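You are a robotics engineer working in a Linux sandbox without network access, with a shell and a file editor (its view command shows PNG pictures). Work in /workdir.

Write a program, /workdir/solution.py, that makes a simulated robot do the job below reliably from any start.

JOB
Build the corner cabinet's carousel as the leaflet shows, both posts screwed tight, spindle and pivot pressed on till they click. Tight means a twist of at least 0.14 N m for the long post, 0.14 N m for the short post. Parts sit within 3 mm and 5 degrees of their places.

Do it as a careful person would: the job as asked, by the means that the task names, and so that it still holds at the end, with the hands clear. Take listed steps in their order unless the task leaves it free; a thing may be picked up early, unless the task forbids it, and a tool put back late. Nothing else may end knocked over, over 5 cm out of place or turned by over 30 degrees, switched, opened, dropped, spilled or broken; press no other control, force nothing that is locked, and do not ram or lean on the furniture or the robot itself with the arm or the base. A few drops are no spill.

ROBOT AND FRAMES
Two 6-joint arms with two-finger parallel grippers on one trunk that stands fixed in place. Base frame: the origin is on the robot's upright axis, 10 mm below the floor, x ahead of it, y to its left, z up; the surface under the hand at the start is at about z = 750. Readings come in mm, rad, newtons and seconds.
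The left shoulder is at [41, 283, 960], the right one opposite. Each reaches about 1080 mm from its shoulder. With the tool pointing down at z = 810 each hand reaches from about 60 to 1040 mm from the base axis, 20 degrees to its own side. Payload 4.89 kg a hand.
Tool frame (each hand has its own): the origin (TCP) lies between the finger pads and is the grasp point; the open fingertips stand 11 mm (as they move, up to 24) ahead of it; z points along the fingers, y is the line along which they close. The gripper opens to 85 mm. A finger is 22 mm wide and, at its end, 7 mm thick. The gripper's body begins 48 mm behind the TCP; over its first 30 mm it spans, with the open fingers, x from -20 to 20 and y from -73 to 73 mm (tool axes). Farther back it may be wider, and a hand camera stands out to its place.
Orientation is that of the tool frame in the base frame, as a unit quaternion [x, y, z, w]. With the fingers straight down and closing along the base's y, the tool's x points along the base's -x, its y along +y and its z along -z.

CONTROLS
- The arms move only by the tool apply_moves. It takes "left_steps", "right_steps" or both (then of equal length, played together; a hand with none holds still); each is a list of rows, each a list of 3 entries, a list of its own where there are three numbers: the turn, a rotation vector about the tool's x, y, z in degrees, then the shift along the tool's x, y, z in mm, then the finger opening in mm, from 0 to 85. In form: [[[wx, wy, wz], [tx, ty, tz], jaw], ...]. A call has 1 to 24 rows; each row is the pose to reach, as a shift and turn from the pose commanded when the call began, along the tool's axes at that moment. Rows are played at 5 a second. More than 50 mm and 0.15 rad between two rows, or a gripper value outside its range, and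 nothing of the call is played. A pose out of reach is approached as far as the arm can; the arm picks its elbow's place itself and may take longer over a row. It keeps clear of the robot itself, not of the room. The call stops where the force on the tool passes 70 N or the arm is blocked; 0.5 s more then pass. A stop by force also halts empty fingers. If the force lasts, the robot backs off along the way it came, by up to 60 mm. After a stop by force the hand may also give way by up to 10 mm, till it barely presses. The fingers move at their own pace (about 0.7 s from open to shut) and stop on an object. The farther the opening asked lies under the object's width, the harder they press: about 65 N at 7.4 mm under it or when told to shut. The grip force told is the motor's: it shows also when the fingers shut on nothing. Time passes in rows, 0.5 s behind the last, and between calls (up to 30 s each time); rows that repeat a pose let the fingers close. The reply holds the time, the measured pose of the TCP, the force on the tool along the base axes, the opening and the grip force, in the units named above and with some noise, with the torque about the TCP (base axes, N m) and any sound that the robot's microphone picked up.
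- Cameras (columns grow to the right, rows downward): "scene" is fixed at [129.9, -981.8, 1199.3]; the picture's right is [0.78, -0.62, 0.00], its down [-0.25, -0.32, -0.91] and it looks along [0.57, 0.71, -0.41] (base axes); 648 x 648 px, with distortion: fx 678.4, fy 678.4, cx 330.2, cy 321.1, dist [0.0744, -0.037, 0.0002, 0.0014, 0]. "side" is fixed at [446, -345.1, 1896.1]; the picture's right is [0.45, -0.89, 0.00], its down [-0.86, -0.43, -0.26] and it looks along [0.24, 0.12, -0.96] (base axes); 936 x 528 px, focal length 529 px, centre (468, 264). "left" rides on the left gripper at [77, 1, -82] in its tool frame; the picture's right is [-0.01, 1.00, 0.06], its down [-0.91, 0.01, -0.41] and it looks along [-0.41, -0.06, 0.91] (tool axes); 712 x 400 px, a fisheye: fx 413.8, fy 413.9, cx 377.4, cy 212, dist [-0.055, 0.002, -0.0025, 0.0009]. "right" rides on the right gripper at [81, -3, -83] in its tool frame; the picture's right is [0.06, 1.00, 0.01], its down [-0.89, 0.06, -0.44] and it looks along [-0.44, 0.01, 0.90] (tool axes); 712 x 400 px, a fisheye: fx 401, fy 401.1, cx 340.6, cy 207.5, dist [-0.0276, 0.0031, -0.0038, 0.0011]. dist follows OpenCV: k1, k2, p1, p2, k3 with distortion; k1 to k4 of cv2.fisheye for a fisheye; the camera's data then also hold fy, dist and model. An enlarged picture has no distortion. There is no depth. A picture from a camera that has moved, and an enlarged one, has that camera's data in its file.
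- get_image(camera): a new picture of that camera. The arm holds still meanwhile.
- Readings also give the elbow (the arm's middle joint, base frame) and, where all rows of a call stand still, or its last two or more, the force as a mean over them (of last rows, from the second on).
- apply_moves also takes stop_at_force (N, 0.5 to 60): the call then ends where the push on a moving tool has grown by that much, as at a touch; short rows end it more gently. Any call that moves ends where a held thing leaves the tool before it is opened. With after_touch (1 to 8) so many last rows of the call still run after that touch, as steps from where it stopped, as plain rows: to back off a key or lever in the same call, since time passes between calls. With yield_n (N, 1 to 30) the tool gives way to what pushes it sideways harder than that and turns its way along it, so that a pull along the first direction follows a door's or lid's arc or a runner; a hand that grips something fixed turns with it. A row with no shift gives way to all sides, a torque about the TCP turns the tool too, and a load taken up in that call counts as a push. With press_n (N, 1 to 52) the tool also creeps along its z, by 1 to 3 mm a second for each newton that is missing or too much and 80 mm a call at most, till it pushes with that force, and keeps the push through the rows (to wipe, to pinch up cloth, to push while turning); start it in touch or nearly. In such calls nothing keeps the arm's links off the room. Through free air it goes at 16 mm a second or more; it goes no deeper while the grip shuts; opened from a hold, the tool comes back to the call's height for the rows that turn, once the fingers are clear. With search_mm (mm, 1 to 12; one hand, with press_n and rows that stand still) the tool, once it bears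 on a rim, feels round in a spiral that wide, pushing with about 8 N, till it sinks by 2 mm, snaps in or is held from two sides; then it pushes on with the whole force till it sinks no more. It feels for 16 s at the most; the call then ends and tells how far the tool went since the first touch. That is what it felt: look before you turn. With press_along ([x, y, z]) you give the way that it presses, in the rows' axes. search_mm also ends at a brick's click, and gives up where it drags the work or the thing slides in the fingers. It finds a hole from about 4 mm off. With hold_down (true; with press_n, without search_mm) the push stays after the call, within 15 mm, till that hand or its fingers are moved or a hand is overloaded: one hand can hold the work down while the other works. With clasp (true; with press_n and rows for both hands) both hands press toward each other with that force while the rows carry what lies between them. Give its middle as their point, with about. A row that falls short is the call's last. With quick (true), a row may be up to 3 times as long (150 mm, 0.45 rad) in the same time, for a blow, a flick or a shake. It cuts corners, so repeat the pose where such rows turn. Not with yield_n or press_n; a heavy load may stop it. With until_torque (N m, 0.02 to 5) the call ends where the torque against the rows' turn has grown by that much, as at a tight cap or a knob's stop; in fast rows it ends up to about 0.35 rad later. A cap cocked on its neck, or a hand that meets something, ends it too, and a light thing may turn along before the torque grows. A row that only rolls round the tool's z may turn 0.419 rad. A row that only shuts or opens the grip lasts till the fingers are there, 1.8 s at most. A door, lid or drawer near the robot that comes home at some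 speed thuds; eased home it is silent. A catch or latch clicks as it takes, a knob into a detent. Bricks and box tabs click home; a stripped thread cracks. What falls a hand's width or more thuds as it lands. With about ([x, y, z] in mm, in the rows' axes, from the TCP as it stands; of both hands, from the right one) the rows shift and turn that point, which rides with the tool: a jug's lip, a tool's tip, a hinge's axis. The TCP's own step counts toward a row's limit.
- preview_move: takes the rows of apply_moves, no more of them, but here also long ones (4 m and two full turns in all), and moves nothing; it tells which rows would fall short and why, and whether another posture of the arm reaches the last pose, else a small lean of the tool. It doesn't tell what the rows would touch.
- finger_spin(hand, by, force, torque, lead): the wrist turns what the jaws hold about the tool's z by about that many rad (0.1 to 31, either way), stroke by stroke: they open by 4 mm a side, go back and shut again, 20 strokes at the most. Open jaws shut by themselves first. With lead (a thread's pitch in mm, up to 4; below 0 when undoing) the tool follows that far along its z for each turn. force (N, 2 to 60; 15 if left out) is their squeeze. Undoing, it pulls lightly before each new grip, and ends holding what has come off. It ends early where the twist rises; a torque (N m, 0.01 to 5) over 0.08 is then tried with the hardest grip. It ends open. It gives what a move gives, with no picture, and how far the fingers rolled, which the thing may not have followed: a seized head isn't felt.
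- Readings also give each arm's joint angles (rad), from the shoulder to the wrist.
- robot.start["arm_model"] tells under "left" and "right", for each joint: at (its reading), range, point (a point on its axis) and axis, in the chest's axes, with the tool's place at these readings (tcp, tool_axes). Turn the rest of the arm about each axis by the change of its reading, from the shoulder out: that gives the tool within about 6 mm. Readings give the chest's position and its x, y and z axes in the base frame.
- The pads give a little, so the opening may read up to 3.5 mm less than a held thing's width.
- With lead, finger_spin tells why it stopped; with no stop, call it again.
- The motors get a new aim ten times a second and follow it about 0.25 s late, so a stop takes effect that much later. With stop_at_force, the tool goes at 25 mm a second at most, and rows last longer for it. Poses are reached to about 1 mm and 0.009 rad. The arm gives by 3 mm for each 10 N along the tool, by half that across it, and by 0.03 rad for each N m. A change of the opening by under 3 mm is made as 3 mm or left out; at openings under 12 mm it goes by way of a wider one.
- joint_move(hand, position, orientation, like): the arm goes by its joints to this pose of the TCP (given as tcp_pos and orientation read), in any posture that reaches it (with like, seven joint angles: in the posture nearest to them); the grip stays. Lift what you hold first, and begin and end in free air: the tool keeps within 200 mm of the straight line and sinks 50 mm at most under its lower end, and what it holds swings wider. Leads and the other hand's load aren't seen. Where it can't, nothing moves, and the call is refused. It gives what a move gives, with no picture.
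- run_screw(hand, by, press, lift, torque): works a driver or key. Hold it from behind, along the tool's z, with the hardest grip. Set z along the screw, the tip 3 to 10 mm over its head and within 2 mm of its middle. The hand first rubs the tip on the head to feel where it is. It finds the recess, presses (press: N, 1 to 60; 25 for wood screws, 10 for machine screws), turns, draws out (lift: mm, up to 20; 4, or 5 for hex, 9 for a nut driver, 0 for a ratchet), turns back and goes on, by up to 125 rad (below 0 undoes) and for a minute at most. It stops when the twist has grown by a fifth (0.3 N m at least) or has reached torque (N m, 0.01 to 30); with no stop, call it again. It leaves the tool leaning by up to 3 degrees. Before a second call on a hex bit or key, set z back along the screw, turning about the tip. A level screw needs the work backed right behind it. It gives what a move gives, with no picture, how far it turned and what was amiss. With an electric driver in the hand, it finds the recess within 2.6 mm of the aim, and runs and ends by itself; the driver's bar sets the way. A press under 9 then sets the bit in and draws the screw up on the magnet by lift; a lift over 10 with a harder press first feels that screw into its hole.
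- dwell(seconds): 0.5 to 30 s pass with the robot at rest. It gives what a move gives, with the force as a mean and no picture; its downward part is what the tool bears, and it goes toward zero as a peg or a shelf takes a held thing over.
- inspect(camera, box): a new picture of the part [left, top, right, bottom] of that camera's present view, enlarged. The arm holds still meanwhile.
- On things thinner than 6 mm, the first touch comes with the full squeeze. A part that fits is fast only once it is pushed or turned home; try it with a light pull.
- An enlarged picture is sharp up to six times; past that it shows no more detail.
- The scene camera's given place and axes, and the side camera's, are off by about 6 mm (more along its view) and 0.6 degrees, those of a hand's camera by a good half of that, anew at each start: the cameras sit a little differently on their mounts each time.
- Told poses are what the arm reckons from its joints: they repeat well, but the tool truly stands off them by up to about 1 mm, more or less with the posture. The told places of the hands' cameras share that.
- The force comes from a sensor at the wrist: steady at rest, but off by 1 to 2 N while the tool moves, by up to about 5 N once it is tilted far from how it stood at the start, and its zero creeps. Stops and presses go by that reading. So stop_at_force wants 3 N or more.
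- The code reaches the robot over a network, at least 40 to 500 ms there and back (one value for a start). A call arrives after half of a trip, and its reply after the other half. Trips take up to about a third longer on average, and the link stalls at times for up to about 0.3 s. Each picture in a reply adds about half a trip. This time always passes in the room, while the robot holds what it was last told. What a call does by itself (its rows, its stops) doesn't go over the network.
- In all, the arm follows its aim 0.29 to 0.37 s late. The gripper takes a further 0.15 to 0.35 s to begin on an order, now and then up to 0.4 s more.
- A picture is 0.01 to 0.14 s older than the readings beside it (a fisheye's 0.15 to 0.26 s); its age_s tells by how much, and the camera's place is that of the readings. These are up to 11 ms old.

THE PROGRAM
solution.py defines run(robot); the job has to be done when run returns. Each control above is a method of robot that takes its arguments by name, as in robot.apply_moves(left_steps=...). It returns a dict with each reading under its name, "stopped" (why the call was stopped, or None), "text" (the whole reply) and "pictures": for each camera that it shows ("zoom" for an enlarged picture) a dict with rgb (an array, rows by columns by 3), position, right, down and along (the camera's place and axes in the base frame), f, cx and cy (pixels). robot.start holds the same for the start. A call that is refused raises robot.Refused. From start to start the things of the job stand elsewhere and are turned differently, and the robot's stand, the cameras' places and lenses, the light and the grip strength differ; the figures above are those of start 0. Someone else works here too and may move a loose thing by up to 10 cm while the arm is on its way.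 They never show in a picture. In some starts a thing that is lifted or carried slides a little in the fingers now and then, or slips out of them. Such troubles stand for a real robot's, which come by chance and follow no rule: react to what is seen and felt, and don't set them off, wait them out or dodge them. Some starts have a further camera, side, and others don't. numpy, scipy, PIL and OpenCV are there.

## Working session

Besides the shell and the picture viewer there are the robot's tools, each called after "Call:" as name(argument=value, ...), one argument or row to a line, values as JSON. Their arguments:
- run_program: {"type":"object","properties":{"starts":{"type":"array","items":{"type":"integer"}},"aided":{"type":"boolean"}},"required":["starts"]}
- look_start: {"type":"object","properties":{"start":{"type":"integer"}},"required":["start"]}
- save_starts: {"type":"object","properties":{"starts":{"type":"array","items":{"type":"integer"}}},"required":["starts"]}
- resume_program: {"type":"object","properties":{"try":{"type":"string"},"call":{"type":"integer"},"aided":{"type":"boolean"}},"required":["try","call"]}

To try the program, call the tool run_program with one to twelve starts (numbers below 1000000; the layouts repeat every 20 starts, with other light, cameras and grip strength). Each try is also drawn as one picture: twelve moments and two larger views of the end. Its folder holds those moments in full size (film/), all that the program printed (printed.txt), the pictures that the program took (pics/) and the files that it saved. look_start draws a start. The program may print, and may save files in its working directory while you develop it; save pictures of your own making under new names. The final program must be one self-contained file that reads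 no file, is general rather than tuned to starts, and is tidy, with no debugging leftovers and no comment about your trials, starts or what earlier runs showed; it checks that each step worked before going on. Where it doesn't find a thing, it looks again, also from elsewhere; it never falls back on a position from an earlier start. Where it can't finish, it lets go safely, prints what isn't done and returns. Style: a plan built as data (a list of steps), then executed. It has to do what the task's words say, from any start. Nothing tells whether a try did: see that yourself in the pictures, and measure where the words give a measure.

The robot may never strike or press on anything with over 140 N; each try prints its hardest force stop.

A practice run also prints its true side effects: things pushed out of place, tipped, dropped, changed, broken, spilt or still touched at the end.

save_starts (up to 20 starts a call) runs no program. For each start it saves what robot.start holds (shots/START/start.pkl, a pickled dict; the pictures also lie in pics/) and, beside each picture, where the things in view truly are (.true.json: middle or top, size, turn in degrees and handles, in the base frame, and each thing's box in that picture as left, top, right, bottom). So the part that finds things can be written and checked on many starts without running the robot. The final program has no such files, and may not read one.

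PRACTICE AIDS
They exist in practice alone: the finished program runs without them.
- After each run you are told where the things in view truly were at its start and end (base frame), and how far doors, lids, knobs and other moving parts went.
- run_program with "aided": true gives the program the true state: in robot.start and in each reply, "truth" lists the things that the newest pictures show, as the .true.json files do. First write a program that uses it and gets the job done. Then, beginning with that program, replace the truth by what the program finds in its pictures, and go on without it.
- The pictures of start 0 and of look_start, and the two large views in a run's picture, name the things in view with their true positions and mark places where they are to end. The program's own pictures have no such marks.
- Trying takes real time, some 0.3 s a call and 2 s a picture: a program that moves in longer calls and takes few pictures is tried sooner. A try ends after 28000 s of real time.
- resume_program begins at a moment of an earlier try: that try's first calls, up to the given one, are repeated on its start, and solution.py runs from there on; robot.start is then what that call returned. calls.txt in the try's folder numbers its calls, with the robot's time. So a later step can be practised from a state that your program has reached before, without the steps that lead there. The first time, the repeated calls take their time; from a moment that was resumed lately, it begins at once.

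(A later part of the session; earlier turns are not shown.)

```bash
cd /workdir && wc -l src/*.py dev/hooks.py dev/lib.py && cat src/a_shapes.py
```

```text
  308 src/a_shapes.py
  254 src/b_vision.py
  204 src/c_arm.py
  158 src/d_bench.py
  202 src/e_survey.py
  130 src/f_grasps.py
  242 src/g_steps.py
   78 dev/hooks.py
   59 dev/lib.py
 1635 total
"""Build the corner cabinet's carousel.

The hand cameras are calibrated on a shelf, every part is found by fitting its
shape to the edges in their pictures, and the leaflet's steps (PLAN, at the end)
are then carried out and checked one by one.  Lengths are in mm, angles in
degrees and forces in N unless a name says otherwise.
"""
import contextlib
import copy
import functools
import itertools
import time
from dataclasses import dataclass, replace

import cv2
import numpy as np
from scipy.optimize import least_squares
from scipy.spatial.distance import cdist
from scipy.spatial.transform import Rotation

UP = np.array([0.0, 0.0, 1.0])


class Trouble(Exception):
    """A step did not work; it may work when tried again."""


class Missing(Trouble):
    """A part is not where it was thought to be."""

    def __init__(self, part):
        super().__init__(f"the {part.kind} is not where it was")
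        self.part = part


# ---------------------------------------------------------------- geometry

def rotation(vector):
    """Matrix of a rotation vector given in degrees."""
    return cv2.Rodrigues(np.radians(np.asarray(vector, float)))[0]


def rotation_vector(matrix):
    return np.degrees(Rotation.from_matrix(matrix).as_rotvec())


def yawed(angle):
    return rotation(UP * angle)


def heading(vector):
    return float(np.degrees(np.arctan2(vector[1], vector[0])))


def wrap(angle, period=360.0):
    return (angle + period / 2) % period - period / 2


def length(vectors):
    return np.linalg.norm(vectors, axis=-1)


def unit(vectors):
    return vectors / np.maximum(length(vectors), 1e-9)[..., None]


def level_grid(reach, step):
    """Level offsets on a square grid round zero."""
    line = step * np.arange(-round(reach / step), round(reach / step) + 1)
    x, y = np.meshgrid(line, line)
    return np.c_[x.ravel(), y.ravel(), np.zeros(x.size)]


def spaced(low, high, step):
    """Even steps from low to high, none longer than step."""
    return np.linspace(low, high, int(np.ceil(abs(high - low) / step)) + 1)


@dataclass(eq=False)
class Pose:
    """A place, and axes as the columns of rot."""
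    pos: np.ndarray
    rot: np.ndarray

    def shifted(self, shift):
        return replace(self, pos=self.pos + shift)

    def turned(self, turn, about):
        spin = rotation(turn)
        return replace(self, pos=about + spin @ (self.pos - about), rot=spin @ self.rot)

    def bent(self, hinges, turns):
        """Turned about each of the hinges, which are pairs of axis and point."""
        pose = self
        for (axis, point), turn in zip(hinges, turns):
            pose = pose.turned(axis * turn, point)
        return pose

    def carried(self, source, target):
        """Where it gets to by riding on a frame that moves from source to target."""
        spin = target.rot @ source.rot.T
        return replace(self, pos=target.pos + spin @ (self.pos - source.pos), rot=spin @ self.rot)

    def put(self, other):
        self.pos, self.rot = other.pos, other.rot


ORIGIN = Pose(np.zeros(3), np.eye(3))


# ------------------------------------------------------------------ shapes

def circle_edge(radius, z):
    """Rows of point and tangent along a level circle."""
    angle = np.linspace(0, 2 * np.pi, int(np.clip(radius * 3.2, 24, 128)), endpoint=False) + 0.02
    cos, sin = np.cos(angle), np.sin(angle)
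    return np.c_[radius * cos, radius * sin, np.full_like(cos, z), -sin, cos, 0 * cos]


def circles(*rings):
    return [circle_edge(radius, z) for radius, z in rings]


def line_edge(start, end):
    """Rows of point and tangent along a straight edge."""
    start, end = np.asarray(start, float), np.asarray(end, float)
    count = int(np.clip(length(end - start) / 2.5, 3, 36))
    share = (np.arange(count)[:, None] + 1) / (count + 1)
    return np.c_[start + share * (end - start), np.tile(unit(end - start), (count, 1))]


def prism_edges(corners, depth):
    """Edges of a polygon drawn out along the vector depth."""
    front = np.asarray(corners, float)
    back = front + depth
    pairs = [*zip(front, back), *zip(front, np.roll(front, 1, 0)), *zip(back, np.roll(back, 1, 0))]
    return [line_edge(a, b) for a, b in pairs if length(a - b) > 1.5]


def plate_edges(x, y, z):
    return prism_edges([(-x, -y, 0), (x, -y, 0), (x, y, 0), (-x, y, 0)], (0, 0, z))


def box_skin(low, high):
    """Points all over a box."""
    points = np.stack(np.meshgrid(*(spaced(a, b, 8) for a, b in zip(low, high))), -1).reshape(-1, 3)
    return points[((points == low) | (points == high)).any(1)]


def tube_skin(inner, outer, low, high):
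    """Points all over a tube, short of its bore."""
    rings = {(r, z) for r in spaced(inner, outer, 15)[1:] for z in (low, high)}
    rings |= {(outer, z) for z in spaced(low, high, 12)}
    return np.vstack([circle_edge(*ring)[::2, :3] for ring in sorted(rings)])


class Shape:
    """A solid at nominal size, z up from its foot.

    tubes are (inner radius, outer radius, z from, z to), boxes (corner, corner),
    edges the visible lines beyond the tubes' own, and patches points at which
    its colour shows from above.
    """

    def __init__(self, tubes=(), boxes=(), edges=(), colour=None, patches=(), period=None):
        self.tubes = tubes
        self.boxes = [np.sort(np.asarray(box, float), axis=0) for box in boxes]
        self.colour = colour
        self.patches = np.asarray(patches, float)
        self.period = period  # turn about z after which it looks the same; None if round
        rims = {(r, z) for tube in tubes for r in tube[:2] for z in tube[2:] if r}
        self.edges = np.vstack([np.zeros((0, 6)), *edges, *circles(*sorted(rims))])
        self.skin = np.vstack([*(tube_skin(*tube) for tube in tubes), *(box_skin(*box) for box in self.boxes)])
        self.height = np.append(self.skin[:, 2], self.edges[:, 2]).max()
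        self.marks = self.skin[np.linspace(0, len(self.skin) - 1, 83).astype(int)]  # a few points all over it
        self.radius = length(self.skin - UP * self.height / 2).max()

    def outline(self, eye):
        """Edges, and the flanks of the round walls as seen from eye."""
        rows = [self.edges]
        for _, radius, low, high in self.tubes:
            if high - low > 6 and length(eye[:2]) > 1.5 * radius:
                spread = np.degrees(np.arccos(radius / length(eye[:2])))
                for side in (-spread, spread):
                    foot = yawed(heading(eye) + side)[:, 0] * radius
                    rows.append(line_edge(foot + UP * low, foot + UP * high))
        return np.vstack(rows)

    def hides(self, points, eye, skin=0.15):
        """Which of the points it hides from eye."""
        ray = eye - points + 1e-9
        hidden = np.zeros(len(points), bool)
        nearest = -(points[:, :2] * ray[:, :2]).sum(1) / (ray[:, :2] ** 2).sum(1)
        for inner, outer, low, high in self.tubes:
            span = (np.array([[low + skin], [high - skin]]) - points[:, 2]) / ray[:, 2]
            first, last = np.clip(np.sort(span, axis=0), 0, 1)
            stops = np.stack([first, last, np.clip(nearest, first, last)])
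            radii = length(points[:, :2] + stops[..., None] * ray[:, :2])
            hidden |= (last > first) & (radii.min(0) < outer - skin) & (radii.max(0) > inner + skin)
        for low, high in self.boxes:
            span = np.sort([(low + skin - points) / ray, (high - skin - points) / ray], axis=0)
            hidden |= np.maximum(span[0].max(1), 0) < np.minimum(span[1].min(1), 1)
        return hidden

    def distance(self, points):
        """Distance of the points from the surface, below zero inside."""
        radius, z = length(points[..., :2]), points[..., 2]
        gaps = [np.stack([np.maximum(radius - outer, (inner or -outer) - radius),
                          np.maximum(z - high, low - z)], -1) for inner, outer, low, high in self.tubes]
        gaps += [np.maximum(low - points, points - high) for low, high in self.boxes]
        return np.min([length(np.maximum(g, 0)) + np.minimum(g.max(-1), 0) for g in gaps], axis=0)


def round_patches(radius, z):
    return [yawed(angle)[:, 0] * radius + UP * z for angle in range(0, 360, 72)]


def shelf_shape(rim=True):
    """A round tray with four pairs of flared ribs at its hub and four at its rim."""
    edges, boxes = [], []
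    profile = [(2.35, 3.2), (5.45, 3.2), (5.45, 30.3), (4.3, 30.3), (2.35, 24.2)]
    for quarter, start, side in itertools.product(range(4), (24, 126.8) if rim else (24,), (-1, 1)):
        turn = yawed(90 * quarter)
        edges += prism_edges([turn @ (start, side * y, z) for y, z in profile], turn @ (10, 0, 0))
        boxes.append((turn @ (start, side * 2.35, 3), turn @ (start + 10, side * 5.45, 27)))
    tubes = [(13.1, 24.4, 3.2, 40), (136.6, 139.6, 0, 35), (13.1, 136.6, 0, 3.2)]
    return Shape(tubes if rim else tubes[:1], boxes, edges, "pale", round_patches(70, 3), period=90)


def divider_shape():
    half = [(55.2, 0), (55.2, 36), (42.1, 36), (34.9, 54)]
    corners = [(x, -2, z) for x, z in half] + [(-x, -2, z) for x, z in half[::-1]]
    return Shape([], [((-55.2, -2, 0), (55.2, 2, 36)), ((-38, -2, 35), (38, 2, 45)), ((-35, -2, 35), (35, 2, 54))],
                 prism_edges(corners, (0, 4, 0)), "teal",
                 [(x, 0, 52) for x in (-30, -15, 0, 15, 30)], period=180)


SHAPES = {
    "base": Shape([(0, 45, 18, 21), (0, 5, 32, 43.5)], [((-100, -100, 0), (100, 100, 18))],
                  plate_edges(100, 100, 18) + circles((4, 46)), "pale", round_patches(75, 18), period=90),
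    "tray": Shape([], [((-75, -185, 0), (75, 185, 22))], plate_edges(75, 185, 22), "warm",
                  [(x, y, 22) for x in (-60, 60) for y in (-165, 0, 165)], period=180),
    "leaflet": Shape([], [((-148, -210, -60), (148, 210, 1))], plate_edges(148, 210, 1), period=180),
    "long post": Shape([(5, 12.5, 0, 18), (0, 12.5, 18, 168.5), (0, 5, 170, 183.5)], [], circles((11, 170), (4, 186)),
                       "steel", round_patches(8.5, 170)),
    "short post": Shape([(5, 12.5, 0, 18), (0, 12.5, 18, 64), (9.6, 12.5, 64, 84)], [], circles((8, 82.6)),
                        "steel", round_patches(10.5, 84)),
    "bearing": Shape([(14.6, 25.7, 0, 10)], [], circles((13.1, 8.6)), "warm", round_patches(20, 10)),
    "lock ring": Shape([(14.6, 30.8, 0, 12)], [], circles((13.1, 10.6)), "dark", round_patches(23, 12)),
    "sleeve": Shape([(14.6, 16.9, 0, 100)], [], circles((13.1, 98.6)), "dark", round_patches(12, 98)),
    "spindle": Shape([(0, 7.8, 1.5, 16), (0, 11.5, 16, 40), (0, 6, 40, 50.5)], [], circles((6.3, 0), (4.5, 52)),
                     "dark", round_patches(7, 36)),
    "pivot": Shape([(6, 13, 0, 18), (0, 21, 18, 23)], [], [], "pale", round_patches(14, 23)),
    "shelf": shelf_shape(),
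    "divider": divider_shape(),
}


@dataclass(eq=False)
class Part(Pose):
    """A shape at a place; pos is its foot, and so much of it is sunk out of sight."""
    kind: str
    shape: Shape
    scale: float = 1.0
    sunk: float = 0.0

    def world(self, points):
        return self.pos + self.scale * np.asarray(points, float) @ self.rot.T

    def local(self, points):
        return (points - self.pos) @ self.rot / self.scale

    def at(self, z):
        """The point on its axis at nominal height z."""
        return self.world(UP * z)

    @property
    def middle(self):
        return self.at(self.shape.height / 2)

    @property
    def top(self):
        return self.at(self.shape.height)

    @property
    def radius(self):
        return self.scale * self.shape.radius

    @property
    def upright(self):
        return self.rot[2, 2] > 0.9

    @property
    def marks(self):
        """A few points all over what is not sunk."""
        return self.world(self.shape.marks[self.shape.marks[:, 2] >= self.sunk]) + UP

    def moved(self, shift=(0, 0, 0), turn=(0, 0, 0)):
        """A copy, turned about its middle and shifted."""
        return self.turned(turn, self.middle).shifted(shift)

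    def distance(self, points):
        return self.scale * self.shape.distance(self.local(points))

    def hides(self, points, eye):
        if not len(points) or length(np.cross(unit(points - eye), self.middle - eye)).min() > self.radius:
            return np.zeros(len(points), bool)
        return self.shape.hides(self.local(points), self.local(eye))
```

```bash
cd /workdir && cat src/b_vision.py src/c_arm.py
```

```text
# ------------------------------------------------------------------ vision

# Ranges of warmth (log of red over blue, against a shelf's) and of brightness
# (against the picture's median) that a colour may show.
COLOURS = {
    "teal": ((-9.0, -0.3), (0.0, 9.0)),
    "dark": ((-0.6, 0.3), (0.0, 0.85)),
    "pale": ((-0.35, 0.25), (0.55, 9.0)),
    "steel": ((-0.45, 0.35), (0.2, 9.0)),
    "warm": ((0.2, 9.0), (0.2, 9.0)),
}


def sample(image, pixels):
    """Image values at pixel positions, zero outside it."""
    flat = pixels.reshape(-1, 2).astype(np.float32)
    rows = np.pad(flat, ((0, 512 - len(flat) % 512), (0, 0))).reshape(-1, 512, 2)
    values = cv2.remap(image, rows, None, cv2.INTER_LINEAR)
    return values.reshape(-1, *image.shape[2:])[:len(flat)].reshape(*pixels.shape[:-1], *image.shape[2:])


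def in_sight(points, eye, blockers):
    """Which of the points none of the blockers hides from eye."""
    free = np.ones(len(points), bool)
    for solid in blockers:
        free[free] = ~solid.hides(points[free], eye)
    return free


class View:
    """An undistorted picture, its camera's place and its edges."""

    def __init__(self, picture, blockers=(), white=None, point=None, radius=None, hinges=()):
        self.point, self.radius = point, radius  # what it was aimed at
        self.eye = np.asarray(picture["position"], float)
        self.rot = Rotation.from_matrix(np.c_[picture["right"], picture["down"], picture["along"]]).as_matrix()
        self.focal = picture["f"]
        self.centre = np.array([picture["cx"], picture["cy"]])
        self.hinges = hinges  # the wrist joints that carry the camera
        self.blockers = list(blockers)  # parts that may hide what is looked for
        self.white = white  # warmth of a shelf in this camera
        self.rgb = cv2.GaussianBlur(np.asarray(picture["rgb"], np.float32), (0, 0), 0.9)
        gx, gy = (cv2.Sobel(self.rgb, cv2.CV_32F, *order, scale=1 / 8) for order in ((1, 0), (0, 1)))
        self.energy = (gx * gx + gy * gy).mean(2)
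        self.slant = np.dstack([(gx * gx - gy * gy).mean(2), 2 * (gx * gy).mean(2)])
        self.grain = max(0.7, 1.8 * float(np.sqrt(np.median(self.energy))))
        self.brightness = float(np.median(self.rgb.mean(2)))
        self.fields = {}

    def corrected(self, error):
        """The same picture with the camera shifted and turned in its own axes, and the wrist bent."""
        camera = Pose(self.eye + self.rot @ error[:3], self.rot @ rotation(error[3:6])).bent(self.hinges, error[6:])
        view = copy.copy(self)
        view.eye, view.rot = camera.pos, camera.rot
        return view

    def project(self, points):
        seen = (points - self.eye) @ self.rot
        return self.centre + self.focal * seen[..., :2] / np.maximum(seen[..., 2:], 1.0)

    def inside(self, pixels):
        return ((pixels > 3) & (pixels < np.array(self.rgb.shape[1::-1]) - 4)).all(-1)

    def shows(self, points):
        return self.inside(self.project(points)) & in_sight(points, self.eye, self.blockers)

    def pixel_size(self, points):
        return np.maximum((points - self.eye) @ self.rot[:, 2], 1.0) / self.focal

    def warmth(self, points):
        rgb = sample(self.rgb, self.project(points)) + 6
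        return np.log(rgb[..., 0] / rgb[..., 2])

    def colour_share(self, part, shifts=np.zeros((1, 3))):
        """For each shift of the part, the share of its patches that show its colour."""
        patches = part.shape.patches
        if not part.upright and part.shape.period is None:
            patches = UP * part.shape.height * np.linspace(0.15, 0.85, 5)[:, None]
        points = part.world(patches) + shifts[:, None]
        pixels = self.project(points)
        good = self.inside(pixels)
        if self.white is not None:
            shades = self.warmth(points) - self.white, sample(self.rgb, pixels).mean(-1) / self.brightness
            for shade, (low, high) in zip(shades, COLOURS[part.shape.colour]):
                good &= (low < shade) & (shade < high)
        return good.mean(1)

    def outline(self, part, alone=False):
        """Points of the part's visible edges, in its own axes, and their normals in the picture."""
        rows = part.shape.outline(part.local(self.eye))
        rows = rows[rows[:, 2] >= part.sunk - 0.01]
        if not alone:
            rows = rows[self.shows(part.world(rows[:, :3]))]
        rows = rows[~part.hides(part.world(rows[:, :3]), self.eye)]
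        points = rows[:, :3]
        along = unit(self.project(part.world(points + 0.1 * rows[:, 3:])) - self.project(part.world(points)))
        return points, along[:, ::-1] * (1, -1)

    def agreement(self, part, shifts, step, most=400, alone=False):
        """For each shift of the part, how well the picture's edges run along its outline."""
        blur = round(float(np.clip(0.45 * step / self.pixel_size(part.middle), 0.5, 6)) * 2) / 2
        if blur not in self.fields:
            field = self.slant / (self.energy + 4 * self.grain ** 2)[..., None]
            self.fields[blur] = cv2.GaussianBlur(field, (0, 0), blur)
        points, normals = self.outline(part, alone)
        if len(points) < 12:
            return np.zeros(len(shifts))
        chosen = np.linspace(0, len(points) - 1, min(most, len(points))).astype(int)
        nx, ny = normals[chosen].T
        found = sample(self.fields[blur], self.project(part.world(points[chosen]) + shifts[:, None]))
        return (found[..., 0] @ (nx * nx - ny * ny) + found[..., 1] @ (2 * nx * ny)) / len(chosen)

    def match(self, part, reach):
        """Pair outline points with edges up to reach away.

        Gives the paired points, their normals, the edges' pixels and how many points were tried.
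        """
        points, normals = self.outline(part)
        span = int(np.clip(reach / self.pixel_size(part.middle), 2, 40)) + 1
        offsets = np.arange(-span, span + 1.0)
        pixels = self.project(part.world(points))
        lines = pixels[:, None] + offsets[:, None] * normals[:, None]
        nx, ny = normals.T[..., None]
        slant, energy = sample(self.slant, lines), sample(self.energy, lines)
        across = slant[..., 0] * (nx * nx - ny * ny) + slant[..., 1] * 2 * nx * ny
        strength = np.sqrt(np.maximum(across, 0))
        before, here, after = strength[:, :-2], strength[:, 1:-1], strength[:, 2:]
        peak = (here >= before) & (here > after) & (here > self.grain) & (across > 0.6 * energy)[:, 1:-1]
        merit = peak * np.sqrt(here) * np.exp(-(offsets[1:-1] / span) ** 2 * 1.5)
        rows = np.flatnonzero(peak.any(1))
        best = rows, merit[rows].argmax(1)
        fine = 0.5 * (before[best] - after[best]) / (before[best] - 2 * here[best] + after[best])
        found = pixels[rows] + normals[rows] * (offsets[best[1] + 1] + fine)[:, None]
        return points[rows], normals[rows], found, len(points)

    def misfit(self, part, points, normals, found):
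        """Distances of paired points from their edges, in units of what is to be expected."""
        world = part.world(points)
        return ((self.project(world) - found) * normals).sum(1) / np.hypot(0.5, 0.15 / self.pixel_size(world))

    def support(self, part):
        """The share of the part's outline that lies on edges of the picture."""
        *pairs, tried = self.match(part, 0.5)
        return float((np.abs(self.misfit(part, *pairs)) < 2.5).sum() / max(tried, 30))


def fit(model, sigma, reaches=(1.5, 1.0, 0.6, 0.5)):
    """The parameters that lay the outlines onto the edges.

    model maps parameters to pairs of view and part; sigma is how far from zero each may well be.
    """
    sigma = np.asarray(sigma, float)
    x = np.zeros(len(sigma))
    for reach in reaches:
        pairs = [view.match(part, reach)[:3] for view, part in model(x)]
        worth = np.concatenate([np.full(len(p[0]), 25 / max(len(p[0]), 60)) for p in pairs])

        def misfit(x):
            return np.concatenate([view.misfit(part, *p) for (view, part), p in zip(model(x), pairs)])

        errors = misfit(x)
        slopes = np.stack([(misfit(x + 1e-3 * axis) - errors) / 1e-3 for axis in np.eye(len(x))], 1)
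        step = np.zeros(len(x))
        for tolerance in np.geomspace(max(4 * reach, 1.5), 1.2, 5):
            weighted = slopes.T * (worth / (1 + ((errors + slopes @ step) / tolerance) ** 2))
            step = -np.linalg.solve(weighted @ slopes + np.diag(sigma ** -2), weighted @ errors + x / sigma ** 2)
        x += step
    return x


def turn_shows(part, axis=UP):
    """Whether a turn about axis changes the part's looks."""
    return part.shape.period is not None or abs(part.rot[:, 2] @ axis) < 0.98


def turn_step(part, step, axis=UP):
    """The turn about axis that moves the part's ends by about step."""
    ends = part.world(part.shape.marks) - part.middle
    return np.degrees(1.5 * step / length(np.cross(ends, axis)).max())


def settle(views, part, rise=0.05, lean=0.01, reaches=(1.5, 1.0, 0.6, 0.5)):
    """Fit a part that is nearly in place; rise and lean are how uncertain its height and tilt are."""
    sigma = [5, 5, rise, lean, lean, 5 if turn_shows(part) else 0.01]
    x = fit(lambda x: [(view, part.moved(x[:3], x[3:])) for view in views], sigma, reaches)
    return part.moved(x[:3], x[3:])


def snap(views, part, reach, swing=0.0, plane=np.eye(3)):
    """Find a part that has slid by up to reach, and turned by up to swing, in the x-y plane of these axes."""
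    finest = max(0.4, 0.8 * views[0].pixel_size(part.middle))
    axis = plane[:, 2]
    while True:
        step = max(reach / 10, finest)
        turn = turn_step(part, step, axis)
        count = int(np.ceil(swing / turn)) if turn_shows(part, axis) else 0
        options = [part.moved(turn=axis * turn * i) for i in range(-count, count + 1)]
        shifts = level_grid(reach, step) @ plane.T
        scores = np.array([sum(view.agreement(option, shifts, step) for view in views) for option in options])
        best = np.unravel_index(scores.argmax(), scores.shape)
        part = options[best[0]].shifted(shifts[best[1]])
        if step <= finest:
            return part
        reach, swing = 2 * step, min(swing, 1.5 * turn)


def backing(views, part):
    return float(np.mean([view.support(part) for view in views]))


def pinpoint(views, part, reach, swing=0.0, rise=0.0):
    """Find a part within reach, swing and rise of its place; gives its support, and the part."""
    options = [settle(views, snap(views, part.shifted(UP * lift), reach, swing), 0.3 + rise / 3, reaches=(1, 0.6, 0.4))
               for lift in spaced(-rise, rise, 1.5)]
    return max(((backing(views, option), option) for option in options), key=lambda pair: pair[0])


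def hunt(view, model, reach, count, allowed=lambda places: np.True_):
    """The likeliest parts, with their support, that rest as model does at allowed places within reach of it."""
    step = max(1.2, 2 * view.pixel_size(model.middle), model.radius / 40)
    swing = turn_step(model, 1.3 * step)
    turns = np.arange(0, model.shape.period if model.upright else 360, swing) if turn_shows(model) else [0]
    cell = level_grid(22 * step, step)
    hits = []
    for offset in level_grid(reach, 45 * step):
        part = model.shifted(offset)
        near = cell[view.inside(view.project(part.middle + cell)) & (length(offset + cell) < reach)]
        if len(near) and model.kind not in ("base", "tray"):
            near = near[view.colour_share(centre_patch(part) if turn_shows(part) else part, near) > 0.55]
        if len(near):
            near = near[allowed(part.middle + near) & view.shows(part.middle + 3 * UP + near)]
        for turn in turns if len(near) else []:
            option = part.moved(turn=UP * turn)
            shifts = near[view.colour_share(option, near) > 0.55]
            if len(shifts):
                scores = view.agreement(option, shifts, step, most=80, alone=True)
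                hits += [(scores[i], option, shifts[i]) for i in np.argsort(-scores)[:25]]
    places, found = np.zeros((0, 3)), []
    for _, option, shift in sorted(hits, key=lambda hit: -hit[0])[:3000]:
        if len(found) < count and not (length(places - option.pos - shift) < max(8 + 2 * step, model.radius / 3)).any():
            places = np.vstack([places, option.pos + shift])
            found.append(settle([view], snap([view], option.shifted(shift), 2 * step, swing), reaches=(1, 0.5)))
    rated = [(view.support(part), part) for part in found if view.colour_share(part)[0] > 0.55]
    return sorted(rated, key=lambda pair: -pair[0])


def centre_patch(part):
    """The part with a single colour patch, on the vertical through its middle."""
    height = part.world(part.shape.patches)[:, 2].mean() if part.upright else part.middle[2]
    shape = copy.copy(part.shape)
    shape.patches, shape.period = part.local(np.array([[*part.middle[:2], height]])), 360
    return replace(part, shape=shape)



# -------------------------------------------------------------------- arms

DOWN = np.diag([-1.0, 1.0, -1.0])
WIDEST = 85.0
ROLL_LIMIT = 168.0
BODY = Shape(tubes=[(0, 39, -165, -98)], boxes=[((20, -19, -116), (95, 19, -82)), ((-54, -20, -122), (-20, 20, -85))])


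def attitude(yaw, tilt, lean=0.0):
    """Tool axes with the fingers tilted from straight down toward the heading yaw, the camera under them."""
    return Rotation.from_euler("ZYX", (yaw, -tilt, lean), degrees=True).as_matrix() @ DOWN


def angles(pose):
    """Yaw, tilt and lean of a tool pose."""
    return Rotation.from_matrix(pose.rot @ DOWN).as_euler("ZYX", degrees=True) * (1, -1, 1)


def sweep(start, end, step, laps=0, turn=7.5):
    """Tool poses on the straight way from start to end, yawing by laps more full turns."""
    first = angles(start)
    change = wrap(angles(end) - first) + (360 * laps, 0, 0)
    count = int(np.ceil(max(length(end.pos - start.pos) / step, length(change) / turn, 1)))
    return [Pose(start.pos + share * (end.pos - start.pos), attitude(*(first + share * change)))
            for share in np.arange(1, count + 1) / count]


def fingertip(opening):
    """How far the fingertips stand ahead of the TCP."""
    return np.sqrt(57.15 ** 2 - (opening / 2 - 5.8) ** 2) - 32.8


@functools.lru_cache(None)
def fingers(opening):
    """Pads, finger links and palm in the tool's axes; the pads come first."""
    half, tip = opening / 2, fingertip(opening)
    boxes = [((-11, half, tip - 38), (11, half + 7.5, tip)),
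             ((-8, half + 7.5, tip - 38), (8, half + 12, tip - 16)),
             ((-18, half + 3, -50), (18, half + 29, tip - 41)),
             ((-18, 0, -100), (18, max(60, half + 29), -50))]
    return Shape(boxes=[np.multiply(box, (1, side, 1)) for box in boxes for side in (1, -1)])


@functools.lru_cache(None)
def hand_balls(opening):
    """Rows of centre and radius that cover the hand, in the tool's axes."""
    points = np.vstack([fingers(opening).skin, BODY.skin])
    pads = sum(len(box_skin(*box)) for box in fingers(opening).boxes[:2])
    return np.c_[points, np.where(np.arange(len(points)) < pads, 0.0, 3.0)]


class Arm:
    """One arm with its gripper and camera."""

    def __init__(self, robot, side):
        self.robot, self.side, self.reply = robot, side, robot.start
        model = robot.start["arm_model"][side]
        points, across = np.array(model["point"]), np.array(model["axis"][1])
        self.shoulder = robot.start["chest position"] + points[0] @ np.array(robot.start["chest axes"])
        self.offset = (points[6] - points[0]) @ across
        self.upper, self.fore = length(np.cross(np.diff(points[[0, 3, 4]], axis=0), across))
        self.wrist, self.hand = np.abs(np.array(model["axis"][5:]) @ (model["tcp"] - points[5]))
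        self.lens = robot.start["pictures"][side]
        first = View(self.lens)
        self.camera = Pose(first.eye, first.rot).carried(self.told, ORIGIN)
        self.error = np.zeros(8)  # of the camera's place and axes, and of two wrist joints
        self.white = None
        self.aim = self.pose  # the commanded pose, which rows start from
        self.jaw = min(WIDEST, self.read("opening"))
        self.load = None  # the held part, in the tool's axes

    def read(self, name):
        return np.asarray(self.reply[f"{self.side}_{name}"], float)

    @property
    def told(self):
        return Pose(self.read("tcp_pos"), Rotation.from_quat(self.read("orientation")).as_matrix())

    @property
    def pose(self):
        """Where the tool truly is."""
        return self.told.bent(self.hinges(self.told), self.error[6:])

    def to_tell(self, pose):
        """What the arm has to be told for the tool to get to pose."""
        return pose.bent(self.hinges(pose), -self.error[6:])

    def set_error(self, error):
        self.aim, self.error = self.aim.bent(self.hinges(self.aim), (error - self.error)[6:]), error

    @property
    def opening(self):
        return float(np.clip(self.read("opening"), 0, WIDEST))

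    @property
    def held(self):
        return self.load.carried(ORIGIN, self.pose)

    def bearing(self, point):
        """The yaw at which the wrist is in the middle of its range over point."""
        way = point - self.shoulder
        return heading(way) - np.degrees(np.arcsin(np.clip(self.offset / length(way[:2]), -1, 1)))

    def wrist_axes(self, pose):
        """The wrist's centre and the axes of its first and second joint."""
        centre = pose.pos - self.hand * pose.rot[:, 2]
        across = yawed(self.bearing(centre))[:, 1]
        return centre, across, unit(np.cross(pose.rot[:, 2], across))

    def hinges(self, pose):
        centre, across, bend = self.wrist_axes(pose)
        return [(bend, centre), (across, centre - self.wrist * bend)]

    def roll(self, pose):
        """The last joint's angle, which grows with the yaw."""
        x, y, _ = self.wrist_axes(pose)[2] @ pose.rot
        return heading((-x, -y))

    def links(self, pose):
        """Rows of centre and radius that cover the arm with the tool at pose; None if it can't get there."""
        centre, across, bend = self.wrist_axes(pose)
        knuckle = centre - self.wrist * bend
        wrist = knuckle - self.offset * across
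        span = length(wrist - self.shoulder)
        if (not 200 < span < self.upper + self.fore - 8 or length((centre - self.shoulder)[:2]) < 240
                or abs(pose.rot[:, 2] @ across) > 0.92 or abs(self.roll(pose)) > ROLL_LIMIT):
            return None
        along = (self.upper ** 2 - self.fore ** 2 + span ** 2) / (2 * span)
        way = unit(wrist - self.shoulder)
        elbow = self.shoulder + way * along + np.cross(way, across) * np.sqrt(self.upper ** 2 - along ** 2)
        bones = [(elbow, wrist, 55), (wrist, knuckle, 52), (knuckle - 20 * bend, centre, 50),
                 (centre - 20 * pose.rot[:, 2], centre + 70 * pose.rot[:, 2], 46)]
        return np.vstack([np.c_[np.linspace(a, b, 9), np.full(9, radius)] for a, b, radius in bones])

    def balls(self, pose, opening, load):
        """Rows of centre and radius that cover hand, load and arm; None if it can't get there."""
        links = self.links(pose)
        if links is None:
            return None
        balls = hand_balls(round(opening))
        if load is not None:
            balls = np.vstack([balls, np.pad(load.world(load.shape.skin), ((0, 0), (0, 1)))])
        return np.vstack([np.c_[pose.pos + balls[:, :3] @ pose.rot.T, balls[:, 3]], links])

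    def solids(self, pose):
        """The fingers and the load, with the tool at pose."""
        things = [Part(ORIGIN.pos, ORIGIN.rot, "fingers", fingers(round(self.opening))), self.load]
        return [thing.carried(ORIGIN, pose) for thing in things if thing is not None]

    def call(self, name, **arguments):
        reply = getattr(self.robot, name)(**arguments)
        if f"{self.side}_tcp_pos" in reply:
            self.reply = reply
        return reply

    def play(self, poses, jaw=None, **options):
        """Go through the poses, one a row; gives why the arm stopped short, or None."""
        self.jaw = self.jaw if jaw is None else float(np.clip(jaw, 0, WIDEST))
        for first in range(0, len(poses), 24):
            batch = poses[first:first + 24]
            steps = [self.to_tell(pose).carried(self.to_tell(self.aim), ORIGIN) for pose in batch]
            rows = [[rotation_vector(step.rot).tolist(), step.pos.tolist(), float(self.jaw)] for step in steps]
            reply = self.call("apply_moves", **{f"{self.side}_steps": rows}, **options)
            stopped = reply["stopped"] or ("out of reach" if "out of reach" in reply["text"] else None)
            self.aim = self.pose if stopped else batch[-1]
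            if stopped:
                return stopped
        return None

    def glide(self, poses, jaw=None):
        """Go through poses in free air."""
        stopped = self.play(poses, jaw)
        if stopped:
            raise Trouble(f"the {self.side} arm was stopped: {stopped}")
        # At rest in free air the tool is where it is commanded, but for noise.
        share = 0.3 if length(self.pose.pos - self.aim.pos) < 2 else 1.0
        turn = rotation_vector(self.pose.rot @ self.aim.rot.T)
        self.aim = self.aim.turned(share * turn, self.aim.pos).shifted(share * (self.pose.pos - self.aim.pos))

    def set_jaw(self, jaw):
        self.play([self.aim] * 2, jaw)

    def viewpoint(self, point, yaw, tilt, distance):
        """The tool pose from which the camera sees point, clear of the fingers, at this distance."""
        rot = attitude(yaw, tilt)
        return Pose(point - rot @ (self.camera.pos + self.camera.rot @ unit(np.array([0, -0.1, 1])) * distance), rot)

    def look(self, point, radius, blockers=()):
        """An enlarged picture of what is within radius of point."""
        camera = self.camera.carried(ORIGIN, self.pose)
        way = (point - camera.pos) @ camera.rot
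        angle = np.arctan2(length(way[:2]), way[2])
        angle *= 1 + self.lens["dist"] @ angle ** np.array([2, 4, 6, 8])
        middle = (self.lens["cx"], self.lens["cy"]) + self.lens["f"] * angle * unit(way[:2])
        half = max(30, self.lens["f"] * np.arctan(radius / length(way)))
        size = self.lens["rgb"].shape[1::-1]
        middle = np.clip(middle, 0, size)
        box = np.clip([middle - half, middle + half], 0, size).astype(int).ravel().tolist()
        time.sleep(0.5)  # pictures are older than the readings, so let the arm come to rest first
        picture = self.call("inspect", camera=self.side, box=box)["pictures"]["zoom"]
        view = View(picture, [*blockers, *self.solids(self.pose)], self.white, point, radius, self.hinges(self.told))
        return view.corrected(self.error)
```

```bash
cd /workdir && cat src/d_bench.py src/f_grasps.py
```

```text
# ------------------------------------------------- the bench and ways over it

NEAR = 40.0  # clearances beyond this are all as good


class Bench:
    """What is known to be on the bench, and how to move the arms over it."""

    def __init__(self, robot):
        self.arms = [Arm(robot, "left"), Arm(robot, "right")]
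        self.level, self.scale = 745.0, 1.0  # both are measured in the survey
        self.forward = 0.0  # heading toward the back of the bench
        self.fixtures = []  # trays and leaflet
        self.loose = []  # parts still to be built in
        self.built = []  # the carousel so far, base first

    @property
    def parts(self):
        return self.fixtures + self.loose + self.built

    def of_kind(self, *kinds):
        return [part for part in self.parts if part.kind in kinds]

    def besides(self, subject):
        return [part for part in self.parts if part is not subject]

    def other(self, arm):
        return self.arms[1 - self.arms.index(arm)]

    def arms_for(self, point):
        """Both arms, the nearer first."""
        return sorted(self.arms, key=lambda arm: length(point - arm.shoulder))

    def model(self, kind, pos, rot=np.eye(3), sunk=0.0):
        return Part(np.asarray(pos, float), rot, kind, SHAPES[kind], self.scale, sunk)

    def room(self, arm, pose, opening=None, ignore=(), bare=False):
        """The least clearance of arm, hand and load with the tool at pose; below zero if that won't do."""
        balls = arm.balls(pose, arm.opening if opening is None else opening, None if bare else arm.load)
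        if balls is None:
            return -np.inf
        centres, radii = balls[:, :3], balls[:, 3]
        gaps = [NEAR, (centres[:, 2] - radii).min() - self.level]
        for part in self.parts:
            near = length(centres - part.middle) < part.radius + radii + NEAR
            if part.upright:
                near &= centres[:, 2] < part.top[2] + radii + NEAR
            if near.any() and part not in ignore:
                gaps.append((part.distance(centres[near]) - radii[near]).min())
        other = self.other(arm)
        theirs = other.balls(other.aim, other.opening, other.load)
        if theirs is not None and length(other.aim.pos - pose.pos) < 800:
            ours, theirs = (rows[(rows[:, 3] > 9) | (np.arange(len(rows)) % 13 == 0)] for rows in (balls, theirs))
            gaps.append((cdist(ours[:, :3], theirs[:, :3]) - ours[:, 3:] - theirs[:, 3]).min() - 15)
        return min(gaps)

    def route(self, arm, goal):
        """Tool poses that lead to goal well clear of everything, or None."""
        start = arm.aim
        ends = [(start, max(-10, self.room(arm, start))), (goal, self.room(arm, goal))]
        if ends[1][1] < 0:
            return None
        home = np.append(arm.shoulder[:2] + unit((goal.pos - arm.shoulder)[:2]) * 560, 0)
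        lowest = max(start.pos[2], goal.pos[2])
        far = length((goal.pos - start.pos)[:2]) > 160
        if far:
            lowest = max(lowest, self.level + 150)

        def wanted(pose):
            return min(25, *(room - 3 + 0.2 * length(pose.pos - end.pos) for end, room in ends))

        def vias():
            if not far:
                yield []
            for lift, pull in sorted(itertools.product((0, 50, 110, 190, 280), (0, 0.25, 0.6, 1)),
                                     key=lambda option: option[0] + 250 * option[1]):
                places = (end.pos + pull * (home - end.pos) for end in (start, goal))
                yield [Pose(np.append(place[:2], lowest + lift), end.rot) for place, end in zip(places, (start, goal))]

        for between in vias():
            poses = []
            for first, last in itertools.pairwise([start, *between, goal]):
                if length(last.pos - first.pos) > 0.01 or last.rot is not first.rot:
                    laps = round((arm.roll(last) - arm.roll(first) - wrap(angles(last) - angles(first))[0]) / 360)
                    poses += sweep(first, last, 45 if arm.load is None else 32, laps) + [last]
            order = np.argsort(np.arange(len(poses)) * 0.618 % 1)
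            if all(self.room(arm, poses[i]) >= wanted(poses[i]) for i in order):
                return poses or [goal]
        return None

    def travel(self, arm, goal, jaw=None):
        poses = self.route(arm, goal)
        if poses is None:
            raise Trouble(f"no clear way for the {arm.side} arm")
        arm.glide(poses, jaw)

    def parking(self, arm):
        """A pose out of the way, on the arm's own side."""
        place = np.array([arm.shoulder[0] + 330, arm.shoulder[1] * 1.25, self.level + 400])
        return Pose(place, attitude(arm.bearing(place), 0))

    def park(self, arm):
        if length(arm.aim.pos - self.parking(arm).pos) > 20:
            self.travel(arm, self.parking(arm))

    @contextlib.contextmanager
    def supposing_parked(self, arm):
        aim, arm.aim = arm.aim, self.parking(arm)
        try:
            yield
        finally:
            arm.aim = aim

    def glance(self, arm, point, radius, turn=0, tilt=0, distance=480):
        """A picture of what is within radius of point from high above it, as nearly as the arm gets there."""
        for more, yaw in itertools.product((0, 10, 20, 30, 40), (self.forward, arm.bearing(point))):
            pose = arm.viewpoint(point, yaw + turn, tilt + more, distance)
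            if self.room(arm, pose) > 25:
                self.travel(arm, pose, WIDEST)
                return arm.look(point, radius, self.parts)
        raise Trouble(f"the {arm.side} camera can't get a view")

    def best_viewpoint(self, arm, point, distance, subject, tilts, taken=()):
        """A pose near the present one that shows subject at point, from another side than the views taken."""
        marks = point[None]
        if subject is not None:
            marks = subject.world(subject.shape.edges[:, :3][subject.shape.edges[:, 2] >= subject.sunk])
            marks = marks[np.argsort(length(marks - point))[:120:3]]
        options = []
        for turn, tilt, stretch in itertools.product(range(-150, 151, 15), tilts, (1, 1.3, 1.7)):
            pose = arm.viewpoint(point, arm.bearing(point) + turn, tilt, distance * stretch)
            eye = arm.camera.carried(ORIGIN, pose).pos
            if all(unit(eye - point) @ unit(view.eye - point) < 0.85 for view in taken):
                effort = length(pose.pos - arm.aim.pos) / 6 + abs(arm.roll(pose) - arm.roll(arm.aim))
                options.append((effort + abs(turn) / 2 + abs(tilt) + 250 * (stretch - 1), pose, eye))
        best, least = None, np.inf
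        blockers = self.besides(subject)
        for cost, pose, eye in sorted(options, key=lambda option: option[0]):
            if cost < least and self.room(arm, pose) > 12:
                cost += 400 * (1 - in_sight(marks, eye, blockers + arm.solids(pose)).mean())
                if cost < least:
                    best, least = pose, cost
        return best

    def watch(self, arm, point, radius, subject=None, count=2, tilts=(0, 18, 36, 50)):
        """Pictures of what is within radius of point, from count different sides."""
        views = []
        for _ in range(count):
            pose = self.best_viewpoint(arm, point, max(210, 2.4 * radius), subject, tilts, views)
            if pose is None:
                break
            self.travel(arm, pose)
            views.append(arm.look(point, radius, self.besides(subject)))
        if not views:
            raise Trouble(f"the {arm.side} camera can't get a view")
        return views


# ------------------------------------------------------------------ grasps

@dataclass(frozen=True)
class Grip:
    """How a kind of part is held while upright."""
    width: float
    tip: float  # height of the fingers' lowest corner above the part's foot
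    depth: float  # from the fingertips to where the part's axis crosses the pads
    tilts: tuple  # of the tool, the best first


GRIPS = {
    "long post": Grip(25, 136, 14, (0, 15, 30, 45)),
    "short post": Grip(25, 52, 14, (0, 15, 30, 45)),
    "sleeve": Grip(34, 72, 14, (0, 15, 30, 45)),
    "bearing": Grip(52, 1.2, 9, (0, 20, 40)),
    "lock ring": Grip(62, 1.5, 9, (0, 20, 40)),
    "shelf": Grip(48.8, 9, 13, (40,)),
    "divider": Grip(4, 30, 12, (0, 12, -12, 24, -24, 36)),
    "spindle": Grip(23, 19, 13, (0, 20, 40)),
    "pivot": Grip(42, 8, 11, (0, 20, 40)),
}
COLUMN = ("base", "long post", "short post", "spindle")  # what the other parts go onto
HOVER = 14.0  # a part waits this high over what it goes onto
BACK_OFF = 40.0  # the hand comes and goes this far along its fingers


@dataclass(eq=False)
class Grasp:
    arm: Arm
    pose: Pose
    opening: float
    seat: Part  # where the part goes, turned to suit the hand


def backed_off(pose):
    return pose.shifted(-BACK_OFF * pose.rot[:, 2])


def column(bench):
    return [part for part in bench.built if part.kind in COLUMN][-1]


def mount_for(bench, kind):
    """The built part that a kind of part goes onto."""
    return [part for part in bench.built if part.kind == "shelf"][-1] if kind == "divider" else column(bench)


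def hover_height(bench, seat):
    return mount_for(bench, seat.kind).top[2] + HOVER - seat.pos[2]


def grasp_poses(part):
    """Tool poses that hold the part, each with how awkward it is."""
    grip = GRIPS[part.kind]
    reach = fingertip(grip.width * part.scale)
    if part.upright:
        yaws = {"divider": (0, 180), "shelf": (45, 135, 225, 315)}.get(part.kind, range(0, 360, 12))
        for yaw, tilt in itertools.product(yaws, grip.tilts):
            rot = attitude(heading(part.rot[:, 0]) + yaw, tilt)
            contact = part.at(grip.tip) + UP * (np.abs(rot[2]) @ (11, 0, grip.depth))
            yield 4 * abs(tilt), Pose(contact - rot[:, 2] * (reach - grip.depth), rot)
    elif abs(part.rot[2, 2]) < 0.1 and part.shape.period is None:
        height = grip.width * part.scale / 2 - 1.5  # of the axis over the pads' lowest corner
        for yaw, tilt in itertools.product((0, 180), (-55, -45, -35, -25, 25, 35, 45, 55)):
            rot = attitude(heading(part.rot[:, 2]) + yaw, tilt)
            sin, _, cos = np.abs(rot[2])
            inward = min(11, height / 2 / sin)
            contact = (np.sign(tilt) * (11 - inward), 0, reach - (height - inward * sin) / cos)
            yield 0, Pose(part.at(grip.tip + grip.depth) - rot @ contact, rot)


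def cheapest(options, surcharge):
    """The least total cost and its option, among pairs of base cost and option.

    surcharge gives an option's further cost, which is slow to reckon, and what to keep of it.
    """
    best = np.inf, None
    for cost, option in sorted(options, key=lambda pair: pair[0]):
        if cost >= best[0]:
            break
        more, result = surcharge(option)
        if cost + more < best[0]:
            best = cost + more, result
    return best


def crowding(bench, arm, pose, opening, lift, ignore=()):
    """The cost of working at pose, backing off from it and rising by lift; infinite where that can't be done."""
    if bench.room(arm, pose, opening, ignore=ignore, bare=True) < 0.2:
        return np.inf
    poses = [backed_off(pose), *(pose.shifted(UP * height) for height in spaced(10, lift, 50))]
    room = min(bench.room(arm, other, opening, ignore=ignore, bare=True) for other in poses)
    return np.inf if room < 0.2 else 14 * max(0.0, 8 - room)


def best_seat(bench, arm, load, seats):
    """The cost of putting a load into the handiest of the seats, and that seat."""
    opening = GRIPS[load.kind].width * load.scale + 8
    liked = 90 if load.kind.endswith("post") and load.rot[2, 2] < -0.99 else 0  # leaves a long first stroke
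    options = []
    for seat in seats:
        pose = ORIGIN.carried(load, seat)
        if pose.rot[2, 2] < -0.35:
            options.append((abs(arm.roll(pose) - liked) / 2 + 60 * (1 + pose.rot[2, 2]), (pose, seat)))
    lift = hover_height(bench, seats[0]) + 20
    return cheapest(options, lambda option: (crowding(bench, arm, option[0], opening, lift), option[1]))


def plan_grasp(bench, arm, part, seats):
    """The best way for arm to take the part and put it into one of the seats, or None."""
    known = {}

    def surcharge(option):
        pose, opening = option
        load = part.carried(pose, ORIGIN)
        key = tuple(np.append(load.pos, 100 * load.rot[:, 0 if part.shape.period else 2:]).round())
        if key not in known:
            known[key] = best_seat(bench, arm, load, seats)[0]
        if known[key] == np.inf:
            return np.inf, None
        return known[key] + crowding(bench, arm, pose, opening, part.sunk + 25, [part]), option

    width = GRIPS[part.kind].width * part.scale
    options = [(cost + abs(arm.roll(pose)) / 2 + extra, (pose, max(width + gap, 15)))
               for cost, pose in grasp_poses(part) for gap, extra in ((11, 0), (5, 25))]
    _, best = cheapest(options, surcharge)
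    return best and Grasp(arm, *best, best_seat(bench, arm, part.carried(best[0], ORIGIN), seats)[1])
```

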